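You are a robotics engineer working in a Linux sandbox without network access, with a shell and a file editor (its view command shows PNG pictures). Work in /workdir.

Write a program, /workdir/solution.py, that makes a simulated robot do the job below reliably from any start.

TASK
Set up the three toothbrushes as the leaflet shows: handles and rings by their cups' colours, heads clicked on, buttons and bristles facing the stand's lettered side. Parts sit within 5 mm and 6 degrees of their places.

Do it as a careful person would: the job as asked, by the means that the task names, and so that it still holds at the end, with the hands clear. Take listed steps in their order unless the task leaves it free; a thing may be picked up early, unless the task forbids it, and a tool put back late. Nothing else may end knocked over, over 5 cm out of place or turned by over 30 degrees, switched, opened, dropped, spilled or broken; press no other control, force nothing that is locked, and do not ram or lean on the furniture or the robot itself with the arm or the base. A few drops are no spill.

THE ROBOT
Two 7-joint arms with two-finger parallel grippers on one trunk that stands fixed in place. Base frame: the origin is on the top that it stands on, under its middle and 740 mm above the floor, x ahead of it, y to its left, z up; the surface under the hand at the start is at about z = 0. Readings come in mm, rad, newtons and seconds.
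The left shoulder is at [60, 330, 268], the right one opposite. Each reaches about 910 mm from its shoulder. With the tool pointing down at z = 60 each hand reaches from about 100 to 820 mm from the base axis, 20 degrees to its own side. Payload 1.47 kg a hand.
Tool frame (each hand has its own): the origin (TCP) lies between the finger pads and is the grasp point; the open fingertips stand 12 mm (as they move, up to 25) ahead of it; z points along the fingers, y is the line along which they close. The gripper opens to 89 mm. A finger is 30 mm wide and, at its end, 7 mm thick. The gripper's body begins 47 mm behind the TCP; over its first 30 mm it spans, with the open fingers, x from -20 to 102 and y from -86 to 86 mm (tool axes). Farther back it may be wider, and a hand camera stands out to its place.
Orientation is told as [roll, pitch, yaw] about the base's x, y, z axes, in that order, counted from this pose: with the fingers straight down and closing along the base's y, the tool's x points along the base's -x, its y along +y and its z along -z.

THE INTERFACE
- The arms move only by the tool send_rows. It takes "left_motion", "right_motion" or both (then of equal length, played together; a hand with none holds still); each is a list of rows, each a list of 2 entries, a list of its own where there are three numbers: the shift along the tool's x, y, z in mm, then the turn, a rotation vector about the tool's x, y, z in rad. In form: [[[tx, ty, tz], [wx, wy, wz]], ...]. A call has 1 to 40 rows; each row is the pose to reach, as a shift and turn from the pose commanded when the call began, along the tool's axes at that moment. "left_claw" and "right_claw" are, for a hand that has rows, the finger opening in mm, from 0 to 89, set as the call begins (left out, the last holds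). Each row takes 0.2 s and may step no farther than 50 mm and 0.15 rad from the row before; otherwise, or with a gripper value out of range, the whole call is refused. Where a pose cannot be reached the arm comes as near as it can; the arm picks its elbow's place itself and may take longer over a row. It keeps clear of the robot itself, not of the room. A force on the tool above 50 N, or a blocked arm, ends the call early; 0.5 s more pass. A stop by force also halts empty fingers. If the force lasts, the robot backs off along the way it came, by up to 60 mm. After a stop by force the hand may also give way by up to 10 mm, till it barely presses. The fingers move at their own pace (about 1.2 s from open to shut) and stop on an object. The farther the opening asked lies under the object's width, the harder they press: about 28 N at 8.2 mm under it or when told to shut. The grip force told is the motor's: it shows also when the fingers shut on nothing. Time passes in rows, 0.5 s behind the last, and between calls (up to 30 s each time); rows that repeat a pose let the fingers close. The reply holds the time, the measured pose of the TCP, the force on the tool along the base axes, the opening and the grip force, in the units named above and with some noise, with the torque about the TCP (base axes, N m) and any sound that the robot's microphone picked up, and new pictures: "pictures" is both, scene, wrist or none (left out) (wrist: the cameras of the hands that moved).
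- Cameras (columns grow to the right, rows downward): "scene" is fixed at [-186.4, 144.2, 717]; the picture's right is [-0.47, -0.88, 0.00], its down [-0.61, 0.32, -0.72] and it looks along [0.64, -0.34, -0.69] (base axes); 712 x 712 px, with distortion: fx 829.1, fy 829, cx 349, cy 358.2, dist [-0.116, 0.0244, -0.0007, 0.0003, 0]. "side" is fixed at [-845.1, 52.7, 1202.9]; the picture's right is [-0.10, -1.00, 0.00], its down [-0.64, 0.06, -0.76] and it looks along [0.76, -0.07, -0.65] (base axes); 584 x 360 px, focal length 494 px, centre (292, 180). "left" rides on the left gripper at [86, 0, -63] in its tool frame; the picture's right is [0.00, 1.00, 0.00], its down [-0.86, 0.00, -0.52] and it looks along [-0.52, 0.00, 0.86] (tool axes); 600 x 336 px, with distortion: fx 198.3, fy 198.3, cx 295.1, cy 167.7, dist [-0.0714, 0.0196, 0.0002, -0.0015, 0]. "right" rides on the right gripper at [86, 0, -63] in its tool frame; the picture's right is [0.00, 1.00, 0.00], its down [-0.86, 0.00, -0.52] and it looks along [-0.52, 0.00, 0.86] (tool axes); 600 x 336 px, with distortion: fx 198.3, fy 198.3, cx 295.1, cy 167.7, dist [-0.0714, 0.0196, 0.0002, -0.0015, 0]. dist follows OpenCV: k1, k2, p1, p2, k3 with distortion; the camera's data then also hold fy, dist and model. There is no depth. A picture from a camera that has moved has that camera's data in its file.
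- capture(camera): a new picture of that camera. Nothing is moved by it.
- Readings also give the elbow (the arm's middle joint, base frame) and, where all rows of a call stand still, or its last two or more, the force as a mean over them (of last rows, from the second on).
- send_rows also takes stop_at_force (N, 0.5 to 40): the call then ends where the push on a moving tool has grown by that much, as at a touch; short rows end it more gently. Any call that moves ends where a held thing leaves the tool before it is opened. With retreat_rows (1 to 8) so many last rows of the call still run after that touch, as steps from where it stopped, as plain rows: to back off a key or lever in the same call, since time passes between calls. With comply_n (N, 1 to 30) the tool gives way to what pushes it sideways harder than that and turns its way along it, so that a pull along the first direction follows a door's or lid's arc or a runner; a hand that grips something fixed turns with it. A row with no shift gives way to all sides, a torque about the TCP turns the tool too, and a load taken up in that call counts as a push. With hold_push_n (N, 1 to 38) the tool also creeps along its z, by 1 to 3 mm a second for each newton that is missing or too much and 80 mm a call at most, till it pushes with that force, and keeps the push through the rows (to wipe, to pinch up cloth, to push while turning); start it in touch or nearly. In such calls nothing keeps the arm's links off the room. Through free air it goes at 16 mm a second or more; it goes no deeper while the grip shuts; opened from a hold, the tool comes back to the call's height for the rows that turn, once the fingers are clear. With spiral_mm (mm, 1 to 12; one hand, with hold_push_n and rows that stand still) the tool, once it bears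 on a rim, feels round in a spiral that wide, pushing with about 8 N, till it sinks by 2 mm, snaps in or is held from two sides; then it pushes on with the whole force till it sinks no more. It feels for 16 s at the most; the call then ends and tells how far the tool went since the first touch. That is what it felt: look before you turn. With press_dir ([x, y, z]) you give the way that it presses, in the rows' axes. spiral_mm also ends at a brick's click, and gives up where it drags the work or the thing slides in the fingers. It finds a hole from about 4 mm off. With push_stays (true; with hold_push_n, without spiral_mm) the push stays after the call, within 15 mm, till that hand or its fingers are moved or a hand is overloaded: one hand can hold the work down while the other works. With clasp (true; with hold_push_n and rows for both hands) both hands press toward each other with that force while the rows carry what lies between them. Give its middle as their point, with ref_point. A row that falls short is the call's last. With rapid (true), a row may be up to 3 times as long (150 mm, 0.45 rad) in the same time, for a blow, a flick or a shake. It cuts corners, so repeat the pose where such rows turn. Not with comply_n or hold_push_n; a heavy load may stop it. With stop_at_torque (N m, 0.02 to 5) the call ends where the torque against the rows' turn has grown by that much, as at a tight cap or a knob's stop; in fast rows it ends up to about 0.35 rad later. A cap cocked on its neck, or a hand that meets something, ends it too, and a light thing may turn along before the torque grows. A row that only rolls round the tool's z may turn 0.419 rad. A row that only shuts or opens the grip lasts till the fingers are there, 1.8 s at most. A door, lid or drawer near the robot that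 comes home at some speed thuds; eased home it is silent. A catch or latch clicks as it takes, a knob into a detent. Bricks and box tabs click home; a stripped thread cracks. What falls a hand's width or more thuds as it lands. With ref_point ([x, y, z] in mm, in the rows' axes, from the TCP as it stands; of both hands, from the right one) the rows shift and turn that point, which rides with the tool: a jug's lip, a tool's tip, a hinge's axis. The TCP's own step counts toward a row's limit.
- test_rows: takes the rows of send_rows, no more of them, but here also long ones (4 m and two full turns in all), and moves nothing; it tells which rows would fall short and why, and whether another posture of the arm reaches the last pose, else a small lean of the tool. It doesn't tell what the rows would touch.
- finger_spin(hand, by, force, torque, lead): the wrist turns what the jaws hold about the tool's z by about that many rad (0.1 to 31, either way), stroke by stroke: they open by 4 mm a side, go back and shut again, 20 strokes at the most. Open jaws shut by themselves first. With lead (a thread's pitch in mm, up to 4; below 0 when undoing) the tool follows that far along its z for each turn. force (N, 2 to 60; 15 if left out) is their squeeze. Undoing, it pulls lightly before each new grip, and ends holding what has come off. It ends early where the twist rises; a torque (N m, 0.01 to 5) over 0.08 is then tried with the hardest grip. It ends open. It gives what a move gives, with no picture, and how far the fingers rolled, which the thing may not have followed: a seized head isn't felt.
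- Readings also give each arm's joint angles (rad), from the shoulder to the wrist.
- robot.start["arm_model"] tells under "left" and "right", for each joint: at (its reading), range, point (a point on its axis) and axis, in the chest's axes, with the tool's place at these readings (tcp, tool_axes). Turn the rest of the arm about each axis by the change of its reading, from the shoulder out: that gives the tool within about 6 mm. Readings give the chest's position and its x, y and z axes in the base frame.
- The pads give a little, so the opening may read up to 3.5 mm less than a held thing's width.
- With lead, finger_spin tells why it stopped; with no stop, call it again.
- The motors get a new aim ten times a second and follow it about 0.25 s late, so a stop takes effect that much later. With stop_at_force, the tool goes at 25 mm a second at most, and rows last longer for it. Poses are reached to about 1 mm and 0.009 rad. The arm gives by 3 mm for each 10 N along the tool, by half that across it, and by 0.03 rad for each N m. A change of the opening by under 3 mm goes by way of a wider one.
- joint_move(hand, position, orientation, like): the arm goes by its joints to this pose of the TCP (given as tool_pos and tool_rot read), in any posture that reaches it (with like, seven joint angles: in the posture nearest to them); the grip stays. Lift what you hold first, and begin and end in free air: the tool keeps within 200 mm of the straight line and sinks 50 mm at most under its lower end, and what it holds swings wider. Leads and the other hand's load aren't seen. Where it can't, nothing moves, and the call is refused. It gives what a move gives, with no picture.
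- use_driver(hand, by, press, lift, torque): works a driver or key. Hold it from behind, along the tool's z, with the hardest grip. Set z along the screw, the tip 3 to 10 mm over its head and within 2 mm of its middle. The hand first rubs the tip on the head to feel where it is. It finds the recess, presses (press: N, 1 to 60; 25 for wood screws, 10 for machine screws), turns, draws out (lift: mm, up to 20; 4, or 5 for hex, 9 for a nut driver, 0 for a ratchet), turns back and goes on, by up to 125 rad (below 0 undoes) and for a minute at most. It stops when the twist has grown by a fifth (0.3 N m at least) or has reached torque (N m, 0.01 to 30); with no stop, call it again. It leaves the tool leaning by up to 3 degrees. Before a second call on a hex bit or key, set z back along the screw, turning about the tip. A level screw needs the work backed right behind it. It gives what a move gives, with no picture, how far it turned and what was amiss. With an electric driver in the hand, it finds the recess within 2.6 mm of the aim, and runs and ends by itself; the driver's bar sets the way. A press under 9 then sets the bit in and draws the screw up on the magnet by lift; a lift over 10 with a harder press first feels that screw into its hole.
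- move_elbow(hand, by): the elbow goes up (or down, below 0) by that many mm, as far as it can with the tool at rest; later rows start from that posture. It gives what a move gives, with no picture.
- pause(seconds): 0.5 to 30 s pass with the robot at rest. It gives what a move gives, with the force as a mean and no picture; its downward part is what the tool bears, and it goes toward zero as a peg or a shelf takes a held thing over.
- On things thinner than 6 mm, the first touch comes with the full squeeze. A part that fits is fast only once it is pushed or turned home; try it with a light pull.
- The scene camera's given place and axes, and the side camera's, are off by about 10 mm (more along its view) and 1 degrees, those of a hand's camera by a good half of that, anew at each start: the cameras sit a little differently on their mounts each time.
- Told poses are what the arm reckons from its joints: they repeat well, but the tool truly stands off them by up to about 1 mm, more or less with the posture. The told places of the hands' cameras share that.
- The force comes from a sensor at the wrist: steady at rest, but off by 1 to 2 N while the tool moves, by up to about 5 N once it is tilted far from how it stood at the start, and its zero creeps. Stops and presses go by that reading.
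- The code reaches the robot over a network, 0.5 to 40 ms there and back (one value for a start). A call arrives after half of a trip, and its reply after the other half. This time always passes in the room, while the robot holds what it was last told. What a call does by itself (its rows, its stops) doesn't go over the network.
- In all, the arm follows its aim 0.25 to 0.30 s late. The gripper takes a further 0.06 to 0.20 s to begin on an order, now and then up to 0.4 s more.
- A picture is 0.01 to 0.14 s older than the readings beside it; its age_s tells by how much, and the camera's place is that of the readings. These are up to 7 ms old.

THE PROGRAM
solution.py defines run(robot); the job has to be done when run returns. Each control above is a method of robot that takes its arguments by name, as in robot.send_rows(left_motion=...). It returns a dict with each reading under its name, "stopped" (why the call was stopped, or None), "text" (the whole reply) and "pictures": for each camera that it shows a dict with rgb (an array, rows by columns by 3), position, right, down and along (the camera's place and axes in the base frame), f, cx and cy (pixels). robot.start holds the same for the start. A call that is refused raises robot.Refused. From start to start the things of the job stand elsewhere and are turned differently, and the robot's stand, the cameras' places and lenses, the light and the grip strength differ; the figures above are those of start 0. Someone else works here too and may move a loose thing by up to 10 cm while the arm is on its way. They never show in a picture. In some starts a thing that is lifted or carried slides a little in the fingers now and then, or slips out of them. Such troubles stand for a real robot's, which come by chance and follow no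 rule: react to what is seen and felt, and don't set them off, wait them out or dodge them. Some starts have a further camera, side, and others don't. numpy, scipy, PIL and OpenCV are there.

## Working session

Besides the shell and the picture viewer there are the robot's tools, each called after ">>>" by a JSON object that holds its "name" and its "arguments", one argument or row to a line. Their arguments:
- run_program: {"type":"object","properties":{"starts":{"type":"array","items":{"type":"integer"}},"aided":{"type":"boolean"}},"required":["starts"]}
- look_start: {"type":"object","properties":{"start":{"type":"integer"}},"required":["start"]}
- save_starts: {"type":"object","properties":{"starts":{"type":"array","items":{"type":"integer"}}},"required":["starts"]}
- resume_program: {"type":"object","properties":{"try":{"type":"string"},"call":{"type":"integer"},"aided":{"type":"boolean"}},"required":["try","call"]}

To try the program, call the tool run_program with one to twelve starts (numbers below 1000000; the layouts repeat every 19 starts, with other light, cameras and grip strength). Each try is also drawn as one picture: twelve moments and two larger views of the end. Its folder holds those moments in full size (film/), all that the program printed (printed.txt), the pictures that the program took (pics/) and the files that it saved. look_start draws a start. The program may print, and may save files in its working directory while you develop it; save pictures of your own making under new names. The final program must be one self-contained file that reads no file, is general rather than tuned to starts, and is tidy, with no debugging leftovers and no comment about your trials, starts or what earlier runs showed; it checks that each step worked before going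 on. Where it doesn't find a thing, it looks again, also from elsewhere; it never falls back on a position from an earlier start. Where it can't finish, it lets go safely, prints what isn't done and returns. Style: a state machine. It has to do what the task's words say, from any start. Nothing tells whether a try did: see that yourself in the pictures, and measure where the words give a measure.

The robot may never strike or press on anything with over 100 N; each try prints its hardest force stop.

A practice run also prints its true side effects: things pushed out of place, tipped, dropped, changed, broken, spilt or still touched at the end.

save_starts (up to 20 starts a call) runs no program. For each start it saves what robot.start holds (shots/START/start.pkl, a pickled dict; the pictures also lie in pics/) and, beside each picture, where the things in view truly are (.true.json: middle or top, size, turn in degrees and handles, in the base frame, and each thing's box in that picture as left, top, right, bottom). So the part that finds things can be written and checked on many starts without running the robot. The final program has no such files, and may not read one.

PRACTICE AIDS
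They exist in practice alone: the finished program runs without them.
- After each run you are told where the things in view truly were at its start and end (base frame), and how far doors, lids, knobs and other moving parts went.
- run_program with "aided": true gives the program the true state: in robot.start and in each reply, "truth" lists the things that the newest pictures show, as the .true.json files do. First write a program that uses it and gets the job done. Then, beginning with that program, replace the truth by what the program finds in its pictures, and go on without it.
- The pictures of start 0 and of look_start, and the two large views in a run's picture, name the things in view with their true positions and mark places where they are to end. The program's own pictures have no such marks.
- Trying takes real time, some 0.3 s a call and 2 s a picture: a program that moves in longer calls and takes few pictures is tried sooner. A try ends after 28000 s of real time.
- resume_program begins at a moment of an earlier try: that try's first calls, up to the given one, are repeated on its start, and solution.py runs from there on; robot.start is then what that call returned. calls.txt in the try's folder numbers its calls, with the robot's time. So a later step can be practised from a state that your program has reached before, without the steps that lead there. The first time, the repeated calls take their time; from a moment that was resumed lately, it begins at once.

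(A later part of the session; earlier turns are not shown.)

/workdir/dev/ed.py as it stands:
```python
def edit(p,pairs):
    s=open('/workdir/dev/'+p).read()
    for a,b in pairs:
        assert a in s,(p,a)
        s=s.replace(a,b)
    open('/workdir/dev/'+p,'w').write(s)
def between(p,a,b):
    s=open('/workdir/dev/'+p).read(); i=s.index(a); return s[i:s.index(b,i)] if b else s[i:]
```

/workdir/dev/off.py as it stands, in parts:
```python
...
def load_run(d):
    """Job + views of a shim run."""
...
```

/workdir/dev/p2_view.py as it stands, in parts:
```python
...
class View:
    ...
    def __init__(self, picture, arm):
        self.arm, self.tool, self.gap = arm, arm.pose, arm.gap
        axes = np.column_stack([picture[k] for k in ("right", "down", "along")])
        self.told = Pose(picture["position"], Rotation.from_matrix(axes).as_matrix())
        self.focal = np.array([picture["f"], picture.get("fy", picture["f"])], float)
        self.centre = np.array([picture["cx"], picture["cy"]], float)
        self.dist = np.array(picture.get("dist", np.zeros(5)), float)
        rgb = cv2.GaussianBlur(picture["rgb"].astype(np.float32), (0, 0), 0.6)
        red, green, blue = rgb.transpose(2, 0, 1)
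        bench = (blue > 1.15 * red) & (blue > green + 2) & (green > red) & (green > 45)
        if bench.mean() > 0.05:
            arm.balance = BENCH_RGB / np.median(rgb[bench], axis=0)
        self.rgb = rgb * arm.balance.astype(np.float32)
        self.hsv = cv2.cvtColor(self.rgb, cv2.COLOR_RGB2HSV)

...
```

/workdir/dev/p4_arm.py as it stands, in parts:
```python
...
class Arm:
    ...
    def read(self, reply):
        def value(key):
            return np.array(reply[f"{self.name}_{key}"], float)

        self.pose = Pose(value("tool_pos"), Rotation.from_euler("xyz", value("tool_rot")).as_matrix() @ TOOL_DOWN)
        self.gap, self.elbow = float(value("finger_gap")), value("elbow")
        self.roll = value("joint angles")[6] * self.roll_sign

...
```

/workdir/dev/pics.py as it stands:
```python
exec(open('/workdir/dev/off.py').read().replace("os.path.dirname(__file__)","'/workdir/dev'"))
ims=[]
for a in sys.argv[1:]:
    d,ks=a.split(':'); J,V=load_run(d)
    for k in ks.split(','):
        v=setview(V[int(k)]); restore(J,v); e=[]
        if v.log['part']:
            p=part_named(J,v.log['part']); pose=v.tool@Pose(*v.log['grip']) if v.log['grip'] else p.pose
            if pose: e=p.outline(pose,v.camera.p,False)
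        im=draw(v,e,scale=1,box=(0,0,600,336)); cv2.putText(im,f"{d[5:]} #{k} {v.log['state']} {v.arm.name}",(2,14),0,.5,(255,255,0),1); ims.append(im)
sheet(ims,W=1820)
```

```bash
cd /workdir && cat dev/shim.py dev/off.py dev/t15.py; grep -v '^\.\.\.\.' runs/024_start22/printed.txt | cut -c1-200 | head -60
```

```text
# ---- development instrumentation (never in the final file) ----
import pickle, time, copy
np.set_printoptions(precision=1,suppress=True,linewidth=200)
LOG=[]; ELB=[]; G={'truth':None,'t0':time.time(),'n':0,'sim':0}
_send=Arm.send
def send(self,poses,gap=None,pressing=False,**o):
    rb=self.robot
    if not hasattr(rb,'_sr'):
        rb._sr=rb.send_rows
        def sr(**k):
            r=rb._sr(**k); G['sim']=r['time']; G['rep']=r
            if r.get('truth') and r.get('pictures'): G['truth']=r['truth']
            for n in ('left','right'):
                if n+'_motion' in k: ELB.append((n,r[n+'_tool_pos'],r[n+'_tool_rot'],r[n+'_elbow'],r[n+'_joint angles'],r['time']))
            x=[l[:120] for l in r['text'].split('\n') if l.startswith('heard') or 'out of reach' in l or ('stopped' in l and 'as was asked' not in l)]
            if x: print('      !',r['time'],*x); G['thud']=G.get('thud',0)+('thud' in str(x))
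            return r
        rb.send_rows=sr
    return _send(self,poses,gap,pressing,**o)
Arm.send=send
_look=Arm.look
def look(self):
    v=_look(self); J=G['job']; b=J.bench; G['n']+=1; v.k=len(LOG)
    LOG.append(dict(arm=self.name,tool=(v.tool.p,v.tool.R),gap=v.gap,mount=(self.mount.p,self.mount.R),cal=self.calibrated,truth=G['truth'],time=G['sim'],
        part=J.part.name if J.part else None,state=G.get('state'),grip=(self.grip.p,self.grip.R) if self.load else None,
        parts={p.name:(p.pose.p,p.pose.R) for p in b.parts if p.pose},stand=(b.stand.pose.p,b.stand.pose.R,b.stand.order) if b.stand.pose else None))
    return v
Arm.look=look
def terr(part,pose):
    if not G['truth'] or pose is None: return ''
    kind=type(part).__name__.lower()
    c=pose((0,-1.45 if kind=='head' else 0,part.height/2))
    T=[t for t in G['truth'] if kind in t['name'] and (kind=='head' or part.colour in t['name'])]
    if not T: return '(not in truth)'
    t=min(T,key=lambda t:norm(c-t['centre']))
    return f"err {c-t['centre']}"+(f" yaw {np.degrees(wrap(pose.yaw-rad(t['yaw']))):.1f}" if kind!='ring' else '')+f" tilt {np.degrees(pose.tilt):.1f}/{t['tilt']}"
_measure=measure
def measure(part,guess,views,spread,faced,*r):
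    p,a=_measure(part,guess,views,spread,faced,*r)
    nm=[k for k,v in globals().items() if type(v) is tuple and k.isupper() and v[:5]==spread[:5]][0]
    if not G.get('quiet') and nm not in('SLID','RESTING','PROPPED'): print(f"    #{views[-1].k} {part.name[:16]} {nm}{'+' if faced else ''} a={a:.2f} d={p.p-guess.p} {terr(part,p)}")
    return p,a
_ml=measure_loose
def measure_loose(part,guess,views):
    p,a=_ml(part,guess,views)
    if not G.get('quiet') and guess.tilt>rad(40): print(f"    #{views[-1].k} {part.name[:16]} LYING x{len(views)} a={a:.2f} at {part.middle(p)} {terr(part,p)}")
    return p,a
_find=Bench.find
def find(self,part,views,*r):
    G['quiet']=True; ok=_find(self,part,views,*r); G['quiet']=False
    if G.get('state')!='calibrate': print('    find',[v.k for v in views],ok and f"{part.middle(part.pose)} {terr(part,part.pose)}")
    return ok
Bench.find=find
def wrapstate(n):
    f=getattr(Job,n)
    def g(self):
        G['state']=n; print(f"[{G['sim']:.0f}s/{time.time()-G['t0']:.0f}] {n} {self.part.name if self.part and n!='choose' else ''}") if n!='choose' else None
        r=f(self)
        if n=='calibrate':
            for a in self.arms: print('    mount',a.name,a.mount.p,np.degrees(rotation_vector(a.mount.R)).round(2))
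            s=self.bench.stand; print('    stand',s.pose((0,-6,0)),np.degrees(s.pose.yaw).round(1),s.order)
            print('    parts',*[(p.pose.p.round().astype(int).tolist() if p.pose else None) for p in self.bench.parts])
        return r
    setattr(Job,n,g)
for _s in State:
    if _s is not State.END: wrapstate(_s.name.lower())
_ho=Job.hover_over
def ho(self,part):
    r=_ho(self,part); print('    hover',self.arm.name,np.degrees(r[:2]),r[2],'roll',round(self.arm.roll,2),'unreachable',G.pop('un',0)); return r
Job.hover_over=ho
_cg=Job.check_grip
def cg(self,view):
    g=self.arm.grip; _cg(self,view); n=self.arm.grip
    print('    grip',n.p-g.p,np.degrees(rotation_vector(g.R.T@n.R)),terr(self.part,view.tool@n))
Job.check_grip=cg
_cs=Bench.check_seat
def cs(self,part,view):
    r=_cs(self,part,view); h=self.handles[part.colour]
    print('    seated',r,view.arm.name,'askew',[round(float(np.degrees(self.askew(p))),1) for p in (h,part) if p.pose and p.MARK is not None],part.faced); return r
Bench.check_seat=cs
_ph=Job.push_home
def ph(self,goal):
    r=_ph(self,goal); print('    push',r,self.arm.pose.p-goal.p,'gap',self.arm.gap); return r
Job.push_home=ph
_re=Arm.reaches
def re_(self,poses):
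    r=_re(self,poses)
    if not r: G['un']=G.get('un',0)+1
    return r
Arm.reaches=re_
def run(robot):
    J=G['job']=Job(robot)
    try: J.run()
    finally:
        pickle.dump(LOG,open('log.pkl','wb')); pickle.dump(ELB,open('elb.pkl','wb')); print('.'*2450); print('pictures',G['n'],'troubles',J.troubles,'done',sum(p.done for p in J.bench.parts),'drops',G.get('thud',0))
MOST_TROUBLES=12
# forced drops for practising the recovery
DROPS={}
_follow=Arm.follow
def follow(self,poses,gap=None,in_free_air=False):
    J=G['job']
    if self.load and in_free_air and not J.setting_down and DROPS.get(self.load.name,0)>0 and norm((poses[-1].p-self.command.p)[:2])>100:
        DROPS[self.load.name]-=1
        rng=np.random.default_rng(int(abs(poses[-1].p[0]*1000))); k=int(len(poses)*rng.uniform(.35,.9))
        if k: _follow(self,poses[:k],gap,True)
        print('    FORCED DROP',self.load.name,self.pose.p)
        load,self.load=self.load,None
        _send(self,poses[k:k+3],45.0,True); _send(self,[self.command]*6,0.0,True); self.load=load
        raise Trouble('dropped on purpose')
    return _follow(self,poses,gap,in_free_air)
Arm.follow=follow
import sys, json, glob, pickle, os
from PIL import Image
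_here=os.path.dirname(__file__)
for _f in sorted(glob.glob(_here+'/p[0-9]_*.py')): exec(open(_f).read(),globals())
if 'finger_boxes' not in globals(): exec(open(_here+'/tmp_fing.py').read(),globals())
NOM=Pose([86,0,-63.2],np.column_stack([[0,1,0],[-.8559,0,-.5171],[-.5171,0,.8559]]))
class FakeArm:
    def __init__(s,name='x'): s.mount=Pose(); s.calibrated=False; s.balance=np.ones(3); s.name=name
def rawview(path,arm,gap):
    c=json.load(open(path+'.json')); c['rgb']=cv2.imread(path+'.png')[:,:,::-1].copy()
    arm.pose=Pose(c['position'],np.column_stack([c[k] for k in ('right','down','along')]))@NOM.inverse(); arm.gap=gap
    v=View(c,arm); v.path=path; return v
def draw(view,edges,scale=4,pad=12,box=None,reach=2):
    px=view.project(np.concatenate([e.points for e in edges])) if edges else np.zeros((0,2))
    if box is None:
        ok=(px>0).all(1)&(px<np.array([600,336])).all(1); q=px[ok] if ok.any() else np.array([[300,168.]])
        lo=np.maximum(q.min(0)-pad,0).astype(int); hi=np.minimum(q.max(0)+pad,np.array([600,336])).astype(int)
    else: lo=np.array(box[:2]); hi=np.array(box[2:])
    im=cv2.resize(np.clip(view.rgb[lo[1]:hi[1],lo[0]:hi[0]],0,255).astype(np.uint8),None,fx=scale,fy=scale,interpolation=cv2.INTER_CUBIC)
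    if edges:
        t,n,w=find_edges(view,edges,reach)
        for p,q,ww in zip(px,t,w):
            good=ww>0 and norm(p-q)<.9
            cv2.circle(im,tuple(np.round(((p-lo+.5)*scale-.5)*4).astype(int)),5,(0,255,0) if good else ((0,0,255) if np.isnan(ww) else (255,0,0)),-1,cv2.LINE_AA,2)
    return im
def sheet(ims,out='/tmp/a.png',W=1900):
    x=y=h=0; pos=[]
    for im in ims:
        if x+im.shape[1]>W and x>0: x=0; y+=h+2; h=0
        pos.append((x,y)); x+=im.shape[1]+2; h=max(h,im.shape[0])
    M=Image.new('RGB',(min(W,max(p[0]+i.shape[1] for p,i in zip(pos,ims))),y+h))
    for im,p in zip(ims,pos): M.paste(Image.fromarray(im),p)
    M.save(out)
np.set_printoptions(precision=2,suppress=True,linewidth=170)

def survey_views(d):
    arms={n:FakeArm(n) for n in ('left','right')}
    P=[f[:-4] for f in sorted(glob.glob(d+'/pics/*.png')) if '000_' not in f]
    return [rawview(p,arms[p.split('_')[-1]],88.8) for p in P]
def truth(i):
    T={}
    for f in glob.glob(f'/workdir/shots/{i%19}/pics/*.true.json'):
        for t in json.load(open(f))['things']: T[(t['name'],tuple(t['centre']))]=t
    return list(T.values())

class FakeRobot:
    class Refused(Exception): pass
    def __init__(s,i): s.start=pickle.load(open(f'/workdir/shots/{i%19}/start.pkl','rb'))
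    def test_rows(s,**k): return {'text':'every row is in reach'}
def load_run(d):
    """Job + views of a shim run."""
    i=int(d.rstrip('/').split('start')[-1]); J=Job(FakeRobot(i)); L=pickle.load(open(d+'/log.pkl','rb'))
    P=[f[:-4] for f in sorted(glob.glob(d+'/pics/*.png'),key=lambda f:int(os.path.basename(f).split('_')[0])) if not os.path.basename(f).startswith('000_')]
    arms={a.name:a for a in J.arms}; V=[]
    for p,l in zip(P,L):
        a=arms[l['arm']]; c=json.load(open(p+'.json')); c['rgb']=cv2.imread(p+'.png')[:,:,::-1].copy()
        a.pose=a.command=Pose(*l['tool']); a.gap=l['gap']; a.mount=Pose(*l['mount']); a.calibrated=l['cal']
        v=View(c,a); v.log=l; v.path=p; v.k=len(V); V.append(v)
    return J,V
def restore(J,v):
    l=v.log; b=J.bench
    if l['stand']: b.stand.pose=Pose(*l['stand'][:2]); b.stand.order=l['stand'][2]
    for p in b.parts: p.pose=Pose(*l['parts'][p.name]) if p.name in l['parts'] else None
def part_named(J,n): return [p for p in J.bench.parts if p.name==n][0]
def setview(v): v.arm.mount=Pose(*v.log['mount']); v.arm.calibrated=v.log['cal']; return v
def table(i):
    T={t['name']:np.array(t['centre'],float)*(1,1,0) for t in truth(i)}
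    return upright(T['pink toothbrush handle'],bearing(T['teal toothbrush handle']-T['yellow toothbrush handle'])-np.pi/2)
def startview(i,k):
    c=pickle.load(open(f'/workdir/shots/{i}/start.pkl','rb'))['pictures'][k]; a=FakeArm(); a.pose=Pose(); a.gap=0; return View(c,a)
def scatter(x,y,c,title,W=620,H=400):
    im=np.full((H,W,3),255,np.uint8); x0,x1,y0,y1=x.min(),x.max(),y.min(),y.max()
    X=lambda v:int(45+(v-x0)/(x1-x0+1e-9)*(W-60)); Y=lambda v:int(H-25-(v-y0)/(y1-y0+1e-9)*(H-50))
    for v in np.linspace(x0,x1,7): cv2.line(im,(X(v),20),(X(v),H-25),(225,225,225)); cv2.putText(im,f"{v:.3g}",(X(v)-15,H-8),0,.4,(0,0,0))
    for v in np.linspace(y0,y1,7): cv2.line(im,(45,Y(v)),(W-15,Y(v)),(225,225,225)); cv2.putText(im,f"{v:.3g}",(2,Y(v)+4),0,.4,(0,0,0))
    for a,b,k in zip(x,y,c): cv2.circle(im,(X(a),Y(b)),2,(220,0,0) if k else (0,0,220),-1)
    cv2.putText(im,title,(200,14),0,.5,(0,0,0)); return im
# replay of the route search:  run time
exec(open('/workdir/dev/off.py').read().replace("os.path.dirname(__file__)","'/workdir/dev'"))
def state_at(d,t):
    J,V=load_run(d); E=pickle.load(open(d+'/elb.pkl','rb'))
    sv=[setview(v) for v in V if v.log['state'] in('survey','calibrate')]
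    last=[v for v in V if v.log['time']<=t][-1]
    for v in V:
        if v.log['cal'] and v.log['time']<=t: setview(v)
    for a in J.arms: a.calibrated=True
    restore(J,last); J.bench.map_room(sv,BARE_RACK)
    for a in J.arms:
        e=[e for e in E if e[0]==a.name and e[5]<=t][-1]
        a.pose=a.command=Pose(e[1],Rotation.from_euler('xyz',e[2]).as_matrix()@TOOL_DOWN); a.roll=e[4][6]*a.roll_sign; a.gap=52
        if a.name==last.log['arm']: J.arm=a
    J.part=part_named(J,last.log['part']); return J,V,last
def why(arm,goal,solids,gap):
    start=arm.command; carried=arm.grip(arm.load.hull()) if arm.load else None
    print('ends',arm.clearance([start,goal],solids,gap,carried).min(0),'strain',arm.strain([start,goal]),'spins',np.degrees(arm.spins(goal)),'roll',arm.roll,posture(arm.shoulder,*stacked([start,goal]))[3])
    for spin in arm.spins(goal):
      for height in (max(start.p[2],goal.p[2]),260,300,345):
        for bulge in (0,70,-70):
            over=[Pose((*p.p[:2],height),p.R) for p in (start,goal)]
            poses=stretch(start,over[0],30)+stretch(*over,30,spin,bulge)+stretch(over[1],goal,30)
            c=arm.clearance(poses,solids,gap,carried)[1:]; i,k=np.unravel_index(c.argmin(),c.shape)
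            print(round(height),bulge,'strain',arm.strain(poses).max().round(2),'clear',c.min().round(1),i,type(solids[i]).__name__,getattr(solids[i],'name',''),k,len(poses))
[0s/0] survey 
[31s/56] calibrate 
    mount left [-1.7  1.1  8.2] [0.  0.3 0.2]
    mount right [-1.4 -1.3  1.9] [-0.4  0.4  0.2]
    stand [414.8 -88.4   0. ] -98.4 ('pink', 'yellow', 'teal')
    parts [446, 94, 5] [445, 166, 5] [446, 236, 5] [304, 95, 0] [293, -169, 0] [226, -68, 0] [445, -295, 12] [444, -355, 12] [444, -415, 12]
[79s/210] locate yellow handle
    #14 yellow handle STANDING a=1.00 d=[-0.6  2.5  0. ] err [0.7 0.8 0.2] yaw 24.9 tilt 0.4/0
    #14 yellow handle STANDING+ a=1.00 d=[-0.5  1.   0.1] err [0.5 1.1 0.2] yaw 1.6 tilt 0.9/0
[112s/238] pick yellow handle
    hover right [-20.   0.] 130.0 roll -1.61 unreachable 0
    #15 yellow handle STANDING a=0.90 d=[-2.1 -0.4  0. ] err [-1.4  0.8  0.3] yaw 1.5 tilt 0.9/0
[148s/284] place yellow handle
    #16 yellow handle GRIPPED+ a=0.87 d=[1.  0.6 0.3] err [-1.1  0.4  0.4] yaw 0.7 tilt 1.0/1
    grip [-0.6  1.  -0.3] [ 0.5  0.7 -0.7] err [-1.1  0.4  0.4] yaw 0.7 tilt 1.0/1
    push True [0.  0.2 0.3] gap 23.5
[168s/318] inspect yellow handle
    #17 yellow handle IN_CUP a=0.90 d=[-0.  -0.1  0. ] err [-0.9  0.2  0. ] yaw 0.9 tilt 0.2/0
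    seated True right askew [0.0, 0.0] False
[171s/322] locate yellow handle
    #18 yellow handle STANDING a=0.88 d=[-0.3 -0.7  0. ] err [-1.1 -0.2  0.1] yaw 0.9 tilt 0.2/0
    #19 yellow handle STANDING a=0.88 d=[-0.2  1.3 -0. ] err [-1.5  0.9  0.1] yaw 0.9 tilt 0.2/0
    #20 yellow handle STANDING a=0.92 d=[ 0.1 -1.1 -0.1] err [-1.4  0.   0. ] yaw 0.9 tilt 0.1/0
    #21 yellow handle STANDING a=0.87 d=[ 0.5  0.7 -0. ] err [-0.9  0.5 -0. ] yaw 0.9 tilt 0.2/0
    #22 yellow handle STANDING a=0.92 d=[-0.9 -0.2 -0. ] err [-1.5  0.2 -0.1] yaw 0.9 tilt 0.3/0
locate (yellow handle): it can't be measured
[202s/368] recover yellow handle
[208s/375] locate yellow handle
    #23 yellow handle STANDING a=0.90 d=[-0.  -1.1  0. ] err [-1.4 -0.3 -0. ] yaw 0.9 tilt 0.4/0
    #24 yellow handle STANDING a=0.90 d=[ 0.2  1.7 -0. ] err [-1.5  1.1 -0. ] yaw 0.9 tilt 0.2/0
    #25 yellow handle STANDING a=0.92 d=[ 0.1 -1.9 -0. ] err [-1.4 -0.5 -0.1] yaw 0.9 tilt 0.3/0
    #26 yellow handle STANDING a=0.87 d=[ 0.9  0.6 -0. ] err [-0.8 -0.1 -0.1] yaw 0.9 tilt 0.0/0
    #27 yellow handle STANDING a=0.92 d=[-1.1  0.6 -0. ] err [-1.6  0.3 -0.2] yaw 0.8 tilt 0.2/0
locate (yellow handle): it can't be measured
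[245s/424] recover yellow handle
[250s/430] locate yellow handle
    #28 yellow handle STANDING a=0.88 d=[ 0.4 -0.7  0. ] err [-1.1 -0.1 -0.1] yaw 0.9 tilt 0.3/0
    #29 yellow handle STANDING a=0.92 d=[-0.3  1.5 -0. ] err [-1.6  1.1 -0.2] yaw 0.9 tilt 0.2/0
    #30 yellow handle STANDING a=0.90 d=[-0.1 -1.8 -0.1] err [-1.7 -0.3 -0.2] yaw 0.9 tilt 0.1/0
    #31 yellow handle STANDING a=0.88 d=[ 1.1  1.  -0. ] err [-0.8  0.5 -0.2] yaw 0.9 tilt 0.1/0
    #32 yellow handle STANDING a=0.92 d=[-1.1 -0.4 -0. ] err [-1.6  0.1 -0.3] yaw 0.9 tilt 0.2/0
locate (yellow handle): it can't be measured
[288s/478] recover yellow handle
[293s/482] locate yellow handle
    #33 yellow handle STANDING a=0.92 d=[ 0.5 -0.9  0. ] err [-0.9 -0.3 -0.2] yaw 0.9 tilt 0.4/0
    #34 yellow handle STANDING a=0.90 d=[-0.5  1.9 -0. ] err [-1.6  1.2 -0.3] yaw 0.9 tilt 0.1/0
    #35 yellow handle STANDING a=0.92 d=[ 0.2 -1.8 -0. ] err [-1.3 -0.4 -0.3] yaw 0.9 tilt 0.3/0
    #36 yellow handle STANDING a=0.87 d=[ 0.4  0.7 -0. ] err [-1.   0.1 -0.3] yaw 0.9 tilt 0.1/0
    #37 yellow handle STANDING a=0.96 d=[-1.4  0.3 -0. ] err [-2.   0.3 -0.4] yaw 0.9 tilt 0.3/0
locate (yellow handle): it can't be measured
[331s/531] recover yellow handle
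[336s/535] locate yellow handle
    #38 yellow handle STANDING a=0.88 d=[0.9 0.1 0. ] err [-1.   0.3 -0.3] yaw 0.9 tilt 0.4/0
    #39 yellow handle STANDING a=0.90 d=[-0.4  1.6 -0. ] err [-1.7  1.5 -0.4] yaw 0.9 tilt 0.5/0
    #40 yellow handle STANDING a=0.90 d=[ 0.5 -2.  -0.1] err [-1.5  0.  -0.4] yaw 0.9 tilt 0.2/0
    #41 yellow handle STANDING a=0.90 d=[ 1.2  0.9 -0. ] err [-0.6  0.7 -0.4] yaw 0.9 tilt 0.3/0
    #42 yellow handle STANDING a=0.92 d=[-1.6 -0.5 -0. ] err [-1.8  0.3 -0.5] yaw 0.9 tilt 0.3/0
locate (yellow handle): it can't be measured
[374s/581] recover yellow handle
[379s/587] locate yellow handle
```

```bash
cd /workdir && python3 dev/pics.py runs/024_start22:13,14,15,17,18,19
```

```text
(no output)
```

View /tmp/a.png

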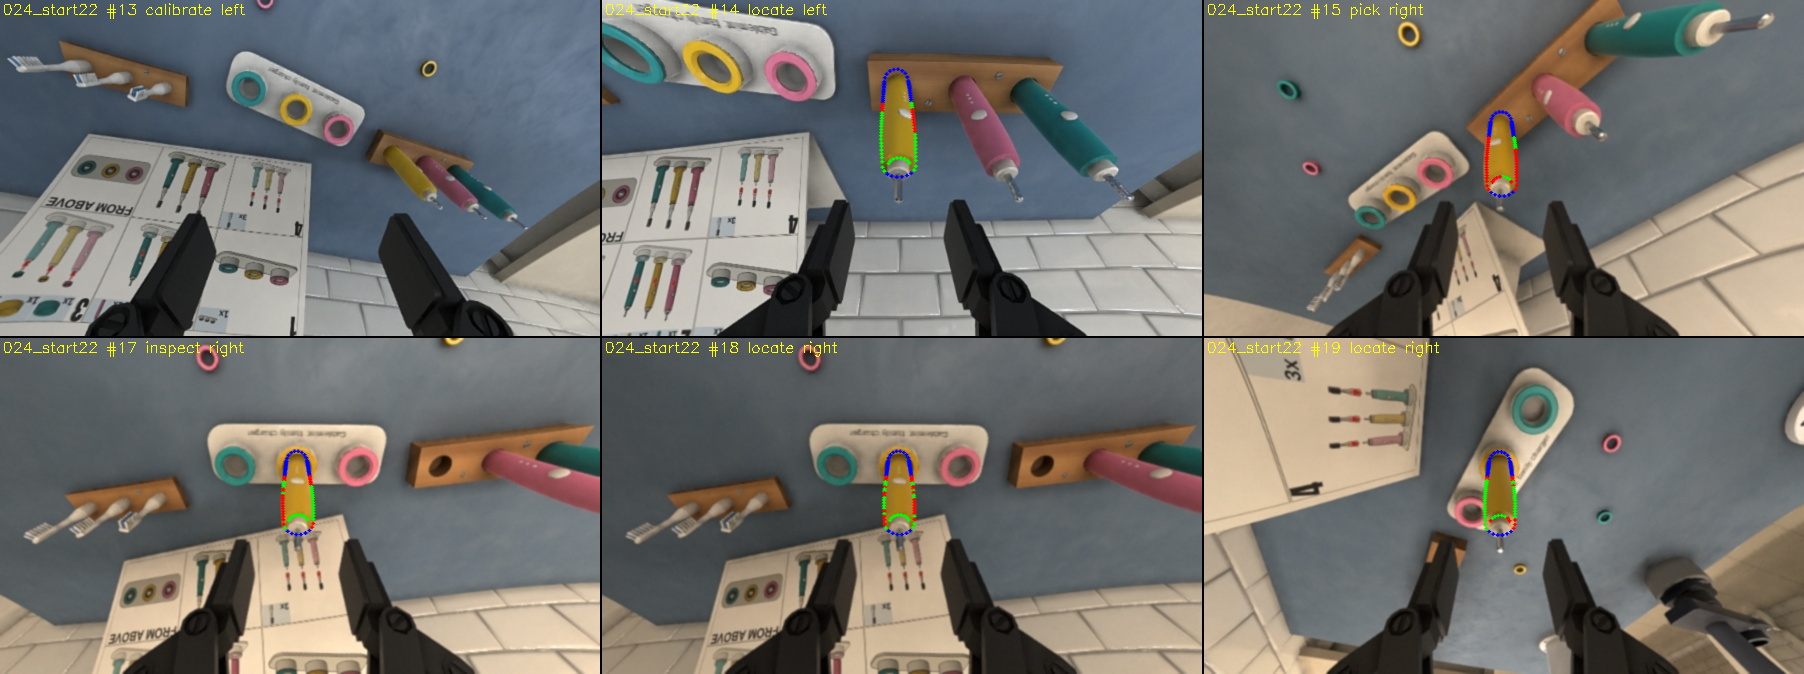

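```bash
cd /workdir && cat > /tmp/wb.py <<'E'
exec(open('/workdir/dev/off.py').read().replace("os.path.dirname(__file__)","'/workdir/dev'"))
J,V=load_run('runs/024_start22')
for v in V[:20]:
    raw=cv2.GaussianBlur(cv2.imread(v.path+'.png')[:,:,::-1].astype(np.float32),(0,0),.6)
    r,g,b=raw.transpose(2,0,1); bench=(b>1.15*r)&(b>g+2)&(g>r)&(g>45)
    print(v.k,v.arm.name,bench.mean().round(3),np.median(raw[bench],0) if bench.any() else None,(v.rgb[100,100]/raw[100,100]), raw[40,100])
E
python3 /tmp/wb.py; ls shots | wc -l; ls runs | wc -l
```

```text
0 left 0.37 [112.27 126.08 135.86] [0.75 0.79 0.87] [76.63 88.39 97.11]
1 left 0.522 [ 90.16 103.14 112.27] [0.93 0.97 1.05] [ 88.4  101.42 110.93]
2 left 0.414 [ 90.34 102.97 111.95] [0.93 0.97 1.05] [109.16 123.63 134.02]
3 right 0.0 [67.47 74.45 77.91] [1. 1. 1.] [69.71 74.43 75.6 ]
4 right 0.0 None [1. 1. 1.] [209.2  185.96 155.26]
5 right 0.0 [ 83.64  98.84 113.79] [1. 1. 1.] [131.2  120.19 104.43]
6 right 0.002 [101.99 111.9  117.71] [1. 1. 1.] [105.99 112.82 116.93]
7 right 0.0 [74.78 84.42 86.57] [1. 1. 1.] [97.08 94.21 91.82]
8 right 0.0 [ 92.33 101.24 106.8 ] [1. 1. 1.] [189.56 167.97 139.69]
9 right 0.0 [84.51 93.06 97.78] [1. 1. 1.] [204.36 182.03 152.  ]
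10 left 0.472 [ 91.29 103.96 112.95] [0.92 0.96 1.04] [ 98.87 111.62 120.78]
11 left 0.616 [ 93.17 106.39 115.75] [0.9  0.94 1.02] [173.63 164.94 147.18]
12 left 0.501 [ 92.07 104.56 113.42] [0.91 0.96 1.04] [ 82.37  96.45 107.23]
13 left 0.482 [ 99.42 113.   122.5 ] [0.84 0.88 0.96] [77.72 90.4  97.8 ]
14 left 0.347 [ 83.44  95.95 104.73] [1.01 1.04 1.13] [145.94 126.42  75.69]
15 right 0.002 [ 93.64 103.18 108.46] [1. 1. 1.] [107.69 113.82 117.  ]
16 right 0.003 [ 97.14 106.62 112.15] [1. 1. 1.] [ 95.9  102.82 107.1 ]
17 right 0.001 [103.02 112.86 118.93] [1. 1. 1.] [ 95.17 101.42 104.43]
18 right 0.002 [ 86.58  95.3  100.17] [1. 1. 1.] [80.38 85.28 88.52]
19 right 0.0 [ 95.79 105.33 110.2 ] [1. 1. 1.] [188.04 170.45 146.53]
19
63
```

```bash
cd /workdir && cat > /tmp/wb2.py <<'E'
import glob,cv2,numpy as np,os,collections
np.set_printoptions(precision=2,suppress=True,linewidth=170)
B=np.array([84.,100,118])
def old(rgb):
    r,g,b=rgb.transpose(2,0,1); m=(b>1.15*r)&(b>g+2)&(g>r)&(g>45)
    return m.mean(), B/np.median(rgb[m],0) if m.mean()>.05 else np.full(3,np.nan)
def new(rgb):
    pale=rgb.min(2)*(rgb.max(2)<250)
    white=np.median(rgb[pale>=np.percentile(pale,97)],0)
    r,g,b=(rgb/white).transpose(2,0,1); m=(b>1.2*r)&(b>1.03*g)&(g>r)&(rgb[...,1]>45)
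    return m.mean(), B/np.median(rgb[m],0) if m.mean()>.05 else np.full(3,np.nan), white
seen=set()
for d in sorted(glob.glob('runs/*'))[::-1]:
    s=d.split('start')[-1]
    if s in seen: continue
    for n in('left','right'):
        P=sorted(glob.glob(d+f'/pics/*_{n}.png'),key=lambda f:int(os.path.basename(f).split('_')[0]))[:40]
        if len(P)<5: continue
        seen.add(s)
        R=[]
        for p in P:
            rgb=cv2.GaussianBlur(cv2.imread(p)[:,:,::-1].astype(np.float32),(0,0),.6); o=old(rgb); w=new(rgb)
            R.append([o[0],w[0],o[1][0]/o[1][2],w[1][0]/w[1][2],w[2][2]/w[2][0],o[1][1],w[1][1]])
        R=np.array(R)
        print(s,n[0],len(P),'frac old/new min',R[:,:2].min(0),'first',R[0,1].round(2),'r/b old',np.nanpercentile(R[:,2],[0,50,100]) if np.isfinite(R[:,2]).any() else None,'new',np.nanpercentile(R[:,3],[0,50,100]),'nan',np.isnan(R[:,3]).sum(),'white',np.percentile(R[:,4],[0,50,100]))
E
python3 /tmp/wb2.py
```

```text
8 l 40 frac old/new min [0.35 0.36] first 0.4 r/b old [0.88 0.9  0.91] new [0.88 0.9  0.91] nan 0 white [0.85 0.86 0.9 ]
8 r 14 frac old/new min [0.33 0.35] first 0.4 r/b old [0.88 0.9  0.9 ] new [0.87 0.9  0.9 ] nan 0 white [0.86 0.86 0.94]
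5 l 34 frac old/new min [0.06 0.27] first 0.39 r/b old [0.83 0.84 0.85] new [0.77 0.82 0.84] nan 0 white [0.77 0.8  0.86]
5 r 40 frac old/new min [0.13 0.2 ] first 0.4 r/b old [0.84 0.86 0.88] new [0.83 0.86 0.88] nan 0 white [0.82 0.83 0.88]
4 l 40 frac old/new min [0.36 0.38] first 0.45 r/b old [0.86 0.89 0.9 ] new [0.86 0.89 0.9 ] nan 0 white [0.78 0.84 0.94]
4 r 11 frac old/new min [0.41 0.42] first 0.55 r/b old [0.94 0.96 0.97] new [0.94 0.96 0.97] nan 0 white [0.91 0.91 0.92]
26 l 30 frac old/new min [0.3  0.32] first 0.48 r/b old [0.88 0.91 0.92] new [0.88 0.91 0.92] nan 0 white [0.82 0.87 0.9 ]
26 r 26 frac old/new min [0.29 0.3 ] first 0.43 r/b old [0.91 0.94 0.95] new [0.91 0.94 0.95] nan 0 white [0.86 0.91 0.93]
25 l 36 frac old/new min [0.32 0.33] first 0.43 r/b old [0.95 0.98 0.99] new [0.87 0.98 0.99] nan 0 white [0.9  0.98 1.02]
25 r 30 frac old/new min [0.25 0.25] first 0.47 r/b old [1.   1.03 1.05] new [1.   1.03 1.05] nan 0 white [0.96 0.98 1.05]
24 l 16 frac old/new min [0.21 0.3 ] first 0.3 r/b old [0.84 0.85 0.86] new [0.8  0.85 0.86] nan 0 white [0.8  0.82 0.89]
24 r 8 frac old/new min [0.27 0.37] first 0.46 r/b old [0.84 0.84 0.85] new [0.83 0.83 0.84] nan 0 white [0.79 0.81 0.82]
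23 l 40 frac old/new min [0.32 0.21] first 0.45 r/b old [0.89 0.92 0.93] new [0.9  0.92 0.94] nan 0 white [0.8  0.87 1.08]
23 r 8 frac old/new min [0.36 0.43] first 0.55 r/b old [0.85 0.86 0.87] new [0.85 0.86 0.87] nan 0 white [0.82 0.83 0.84]
22 l 9 frac old/new min [0.35 0.38] first 0.49 r/b old [0.86 0.88 0.89] new [0.86 0.88 0.9 ] nan 0 white [0.79 0.85 0.88]
22 r 40 frac old/new min [0.   0.33] first 0.48 r/b old None new [0.75 0.77 0.79] nan 0 white [0.74 0.76 0.78]
21 l 16 frac old/new min [0.31 0.31] first 0.4 r/b old [0.95 0.97 0.99] new [0.95 0.97 0.99] nan 0 white [0.89 0.95 0.99]
21 r 40 frac old/new min [0.39 0.38] first 0.5 r/b old [1.05 1.08 1.09] new [1.05 1.08 1.1 ] nan 0 white [0.96 1.03 1.15]
20 l 40 frac old/new min [0.27 0.3 ] first 0.45 r/b old [0.85 0.87 0.89] new [0.84 0.87 0.9 ] nan 0 white [0.76 0.83 0.87]
20 r 23 frac old/new min [0.32 0.33] first 0.45 r/b old [0.91 0.95 0.96] new [0.91 0.95 0.97] nan 0 white [0.88 0.9  0.95]
19 l 34 frac old/new min [0.35 0.36] first 0.49 r/b old [0.92 0.95 0.97] new [0.91 0.95 0.97] nan 0 white [0.87 0.93 1.  ]
19 r 40 frac old/new min [0.28 0.3 ] first 0.55 r/b old [0.87 0.89 0.9 ] new [0.87 0.89 0.9 ] nan 0 white [0.84 0.86 0.91]
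18 l 14 frac old/new min [0.41 0.42] first 0.48 r/b old [0.95 0.97 0.99] new [0.95 0.98 0.99] nan 0 white [0.84 0.93 0.96]
18 r 38 frac old/new min [0.23 0.27] first 0.41 r/b old [0.85 0.88 0.88] new [0.84 0.87 0.88] nan 0 white [0.81 0.84 0.86]
9 l 26 frac old/new min [0.29 0.3 ] first 0.42 r/b old [0.9  0.93 0.95] new [0.9  0.93 0.95] nan 0 white [0.89 0.91 0.95]
9 r 26 frac old/new min [0.31 0.34] first 0.52 r/b old [0.87 0.9  0.91] new [0.87 0.9  0.91] nan 0 white [0.84 0.86 0.92]
6 l 40 frac old/new min [0.32 0.33] first 0.44 r/b old [0.89 0.93 0.94] new [0.89 0.93 0.94] nan 0 white [0.86 0.91 0.94]
6 r 24 frac old/new min [0.26 0.26] first 0.43 r/b old [1.01 1.05 1.06] new [1.01 1.05 1.06] nan 0 white [0.97 0.99 1.02]
17 l 15 frac old/new min [0.33 0.33] first 0.41 r/b old [1.02 1.04 1.06] new [1.02 1.04 1.06] nan 0 white [0.98 1.   1.05]
17 r 40 frac old/new min [0.32 0.33] first 0.46 r/b old [0.94 0.98 1.  ] new [0.94 0.98 1.  ] nan 0 white [0.93 0.95 0.98]
16 l 36 frac old/new min [0.26 0.26] first 0.5 r/b old [0.99 1.02 1.05] new [0.99 1.02 1.05] nan 0 white [0.89 0.99 1.  ]
16 r 21 frac old/new min [0.2  0.22] first 0.53 r/b old [0.93 0.95 0.96] new [0.93 0.95 0.96] nan 0 white [0.91 0.92 0.94]
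15 l 40 frac old/new min [0.3  0.29] first 0.4 r/b old [1.02 1.04 1.07] new [1.02 1.05 1.08] nan 0 white [0.91 0.99 1.02]
15 r 13 frac old/new min [0.19 0.21] first 0.53 r/b old [0.96 0.97 0.99] new [0.96 0.98 0.99] nan 0 white [0.92 0.93 0.95]
14 l 40 frac old/new min [0.22 0.23] first 0.47 r/b old [0.93 0.95 0.98] new [0.93 0.95 0.98] nan 0 white [0.85 0.92 0.95]
14 r 9 frac old/new min [0.26 0.27] first 0.54 r/b old [0.97 0.99 1.  ] new [0.97 0.99 1.  ] nan 0 white [0.95 0.96 0.98]
13 l 20 frac old/new min [0.3  0.33] first 0.46 r/b old [0.86 0.88 0.9 ] new [0.85 0.89 0.9 ] nan 0 white [0.78 0.86 0.89]
13 r 40 frac old/new min [0.25 0.28] first 0.5 r/b old [0.84 0.87 0.88] new [0.83 0.87 0.88] nan 0 white [0.81 0.83 0.88]
12 l 19 frac old/new min [0.32 0.33] first 0.43 r/b old [0.96 1.   1.01] new [0.96 1.   1.01] nan 0 white [0.94 0.95 0.99]
12 r 38 frac old/new min [0.21 0.23] first 0.45 r/b old [0.94 0.98 0.99] new [0.94 0.98 1.  ] nan 0 white [0.9  0.94 0.95]
11 l 33 frac old/new min [0.31 0.34] first 0.5 r/b old [0.84 0.87 0.88] new [0.83 0.87 0.88] nan 0 white [0.78 0.84 0.87]
11 r 40 frac old/new min [0.36 0.38] first 0.46 r/b old [0.86 0.87 0.89] new [0.85 0.87 0.89] nan 0 white [0.77 0.83 0.85]
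10 l 26 frac old/new min [0.26 0.26] first 0.26 r/b old [0.9  0.94 0.96] new [0.86 0.94 0.96] nan 0 white [0.88 0.9  0.96]
10 r 26 frac old/new min [0.27 0.29] first 0.42 r/b old [0.93 0.98 0.99] new [0.93 0.98 0.99] nan 0 white [0.91 0.93 0.94]
7 l 28 frac old/new min [0.29 0.31] first 0.41 r/b old [0.92 0.94 0.95] new [0.92 0.94 0.95] nan 0 white [0.84 0.9  0.93]
7 r 40 frac old/new min [0.39 0.4 ] first 0.52 r/b old [0.92 0.96 0.98] new [0.92 0.96 0.98] nan 0 white [0.87 0.93 1.01]
3 l 40 frac old/new min [0.23 0.25] first 0.54 r/b old [0.91 0.92 0.94] new [0.91 0.92 0.94] nan 0 white [0.82 0.9  0.93]
3 r 23 frac old/new min [0.33 0.34] first 0.47 r/b old [0.89 0.92 0.93] new [0.89 0.92 0.93] nan 0 white [0.88 0.89 0.9 ]
2 l 8 frac old/new min [0.01 0.31] first 0.44 r/b old [0.83 0.83 0.83] new [0.79 0.81 0.82] nan 0 white [0.78 0.79 0.8 ]
2 r 40 frac old/new min [0.23 0.35] first 0.48 r/b old [0.83 0.85 0.86] new [0.81 0.84 0.86] nan 0 white [0.78 0.81 0.87]
1 l 24 frac old/new min [0.23 0.25] first 0.44 r/b old [0.87 0.9  0.91] new [0.87 0.9  0.92] nan 0 white [0.81 0.86 0.88]
1 r 31 frac old/new min [0.34 0.35] first 0.5 r/b old [0.98 1.01 1.03] new [0.98 1.01 1.03] nan 0 white [0.94 0.97 1.02]
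0 l 28 frac old/new min [0.33 0.33] first 0.44 r/b old [0.96 0.99 1.  ] new [0.93 0.99 1.  ] nan 0 white [0.88 0.97 0.99]
0 r 31 frac old/new min [0.29 0.29] first 0.51 r/b old [0.93 0.97 0.97] new [0.93 0.97 0.98] nan 0 white [0.92 0.93 0.94]
```

```bash
cd /workdir && python3 - <<'E'
exec(open('/workdir/dev/ed.py').read())
edit('p2_view.py',[("""        red, green, blue = rgb.transpose(2, 0, 1)
        bench = (blue > 1.15 * red) & (blue > green + 2) & (green > red) & (green > 45)
""","""        # Colours are balanced on the bench's top, which is what looks blue beside the palest things.
        pale = rgb.min(2) * (rgb.max(2) < 250)
        red, green, blue = (rgb / np.median(rgb[pale >= np.percentile(pale, 97)], axis=0)).transpose(2, 0, 1)
        bench = (blue > 1.2 * red) & (blue > 1.03 * green) & (green > red) & (rgb[..., 1] > 45)
""")])
E
grep -v '^\.\.\.\.' runs/024_start23/printed.txt | cut -c1-180 | grep -n "" | sed -n '/locate head for the pink/,$p' | head -70
```

```text
107:[486s/796] locate head for the pink handle
108:    #40 head for the pin STANDING a=0.97 d=[-1.2  1.4 -0. ] err [-0.6  1.  -0.6] yaw -14.5 tilt 0.2/0
109:    #40 head for the pin STANDING+ a=0.99 d=[ 0.1 -0.   0. ] err [-0.4  0.7 -0.6] yaw 1.5 tilt 0.1/0
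110:[502s/812] pick head for the pink handle
111:    hover left [  0. -24.] 57.0 roll 2.22 unreachable 0
112:    #41 head for the pin STANDING a=0.64 d=[3.2 1.1 0. ] err [ 2.9  1.8 -0.5] yaw 1.4 tilt 0.1/0
113:[514s/826] place head for the pink handle
114:    #42 head for the pin GRIPPED+ a=0.72 d=[-0.7  0.4 -0. ] err [ 0.6 -2.6  1.2] yaw 0.5 tilt 0.3/1
115:    grip [ 0.1 -0.1 12.3] [-5.6  0.6  0. ] err [  0.3  -2.  -10. ] yaw 0.5 tilt 5.5/1
116:    #42 pink handle IN_CUP+ a=0.59 d=[-0.   0.1  0. ] err [-2.   1.   0.1] yaw -0.2 tilt 0.5/0
117:    push False [ 2.1 -0.2 -4. ] gap 11.2
118:    #43 head for the pin GRIPPED+ a=0.84 d=[ 2.  -2.5  0.1] err [ 1.2 -4.4 -9.4] yaw 0.4 tilt 2.3/6
119:    grip [-3.   0.5 -1.1] [2.2 0.2 0. ] err [ 1.2 -4.4 -9.4] yaw 0.4 tilt 2.3/6
120:    #43 pink handle IN_CUP+ a=0.41 d=[-0.   0.1  0. ] err [ -3.9   7.3 -39.9] yaw -0.3 tilt 0.4/5
121:    #44 pink handle IN_CUP+ a=0.26 d=[-0.3  0.5 -0. ] err [ 19.1 -35.9 -40. ] yaw 0.3 tilt 2.4/5
122:    #45 pink handle IN_CUP+ a=0.07 d=[-0.  0. -0.] err [ 45.3 -80.4 -39.9] yaw 0.3 tilt 0.4/5
123:    #46 pink handle IN_CUP+ a=0.19 d=[-0.1  0.2  0. ] err [-31.3  52.5 -39.9] yaw -0.6 tilt 0.5/6
124:place (head for the pink handle): its place isn't in sight
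125:[557s/889] recover head for the pink handle
126:[557s/893] place head for the pink handle
127:    #47 head for the pin GRIPPED+ a=0.86 d=[-0.5 -0.2 -0.1] err [-3.4 -2.  -9.9] yaw -0.2 tilt 0.8/4
128:    grip [-0.5 -0.3 -0.1] [0.7 0.1 0. ] err [-3.4 -2.  -9.9] yaw -0.2 tilt 0.8/4
129:    push True [  0.1  -0.5 141.4] gap 11.2
130:[578s/915] inspect pink handle
131:    #48 pink handle IN_CUP a=0.09 d=[ 0.  0. -0.] err [245.2 215.    8. ] yaw 66.7 tilt 0.1/0
132:    seated False left askew [] True
133:[584s/922] search pink handle
134:    find [49, 50, 51] [245.9  71.   83. ] err [-0.1 -1.   0. ] yaw 127.5 tilt 0.2/0
135:[598s/941] locate pink handle
136:    #52 pink handle STANDING a=0.93 d=[-2.6  2.4  0.1] err [-2.3  0.6  0.1] yaw 127.5 tilt 0.7/0
137:    #52 pink handle STANDING+ a=0.93 d=[-0.6  0.1  0.1] err [-2.6  0.7  0.2] yaw -168.5 tilt 0.9/0
138:    #53 pink handle STANDING a=0.92 d=[ 1.3 -1.2  0. ] err [-1.3  0.   0.1] yaw 127.5 tilt 0.3/0
139:    #53 pink handle STANDING+ a=0.92 d=[ 0.1 -0.1  0. ] err [-1.3  0.   0.1] yaw -176.6 tilt 0.2/0
140:    #54 pink handle STANDING a=0.92 d=[0.2 1.1 0.1] err [-1.2  0.9  0.2] yaw 127.5 tilt 0.3/0
141:    #54 pink handle STANDING+ a=0.94 d=[ 0.1 -0.1  0.1] err [-1.3  0.8  0.3] yaw 0.9 tilt 0.3/0
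142:[621s/966] pick pink handle
143:    hover left [-20.   0.] 130.0 roll -1.39 unreachable 0
144:    #55 pink handle STANDING a=0.93 d=[0.9 0.3 0.1] err [-0.6  0.9  0.3] yaw 0.9 tilt 0.4/0
145:    #55 pink handle STANDING+ a=0.94 d=[-0.2 -0.2  0.1] err [-0.8  0.8  0.4] yaw 0.9 tilt 0.3/0
146:pick (pink handle): the fingers met something on the way down
147:[627s/973] recover pink handle
148:[632s/978] locate pink handle
149:[632s/978] pick pink handle
150:    hover left [ 20. -36.] 130.0 roll -2.58 unreachable 0
151:    #56 pink handle STANDING a=0.84 d=[0.2 2.  0.1] err [-0.6  2.   0.5] yaw 1.0 tilt 0.9/0
152:    #56 pink handle STANDING+ a=0.81 d=[0.2 0.4 0. ] err [-0.6  2.   0.5] yaw -14.9 tilt 1.2/0
153:[638s/985] locate pink handle
154:[638s/985] pick pink handle
155:    hover left [-40.  12.] 130.0 roll -0.75 unreachable 0
156:    #57 pink handle STANDING a=0.89 d=[-0.4 -2.8 -0. ] err [-0.5  0.4  0.5] yaw -14.9 tilt 0.3/0
157:    #57 pink handle STANDING+ a=0.92 d=[-0.2 -0.1  0.1] err [-0.6  0.4  0.6] yaw 0.7 tilt 0.3/0
158:[646s/993] locate pink handle
159:[646s/993] pick pink handle
160:    hover left [-20.  36.] 130.0 roll -0.92 unreachable 0
161:    #58 pink handle STANDING a=0.92 d=[-1.   0.3  0.1] err [-1.2  0.9  0.7] yaw 0.7 tilt 0.4/0
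162:    #58 pink handle STANDING+ a=0.94 d=[-0.4 -0.2  0.1] err [-1.4  0.7  0.8] yaw 0.5 tilt 0.6/0
163:pick (pink handle): the fingers met something on the way down
164:[656s/1004] recover pink handle
165:[660s/1009] locate pink handle
166:[660s/1009] pick pink handle
167:    hover left [-90.   0.] 130.0 roll -0.31 unreachable 0
168:    #59 pink handle STANDING a=0.93 d=[ 1.3 -0.5  0. ] err [-0.6  0.1  0.8] yaw 0.5 tilt 0.4/0
169:    #59 pink handle STANDING+ a=0.92 d=[ 0.1 -0.   0. ] err [-0.6  0.   0.8] yaw -152.5 tilt 0.3/0
170:pick (pink handle): the fingers met something on the way down
171:[669s/1017] recover pink handle
172:[674s/1021] locate pink handle
173:[674s/1021] pick pink handle
174:    hover left [ 40. -12.] 130.0 roll -2.58 unreachable 0
175:    #60 pink handle STANDING a=0.89 d=[-0.5  1.9  0.1] err [-1.3  1.5  0.9] yaw 0.5 tilt 0.5/0
176:    #60 pink handle STANDING+ a=0.91 d=[0.1 0.  0.1] err [-1.4  1.5  0.9] yaw -0.2 tilt 0.5/0
```

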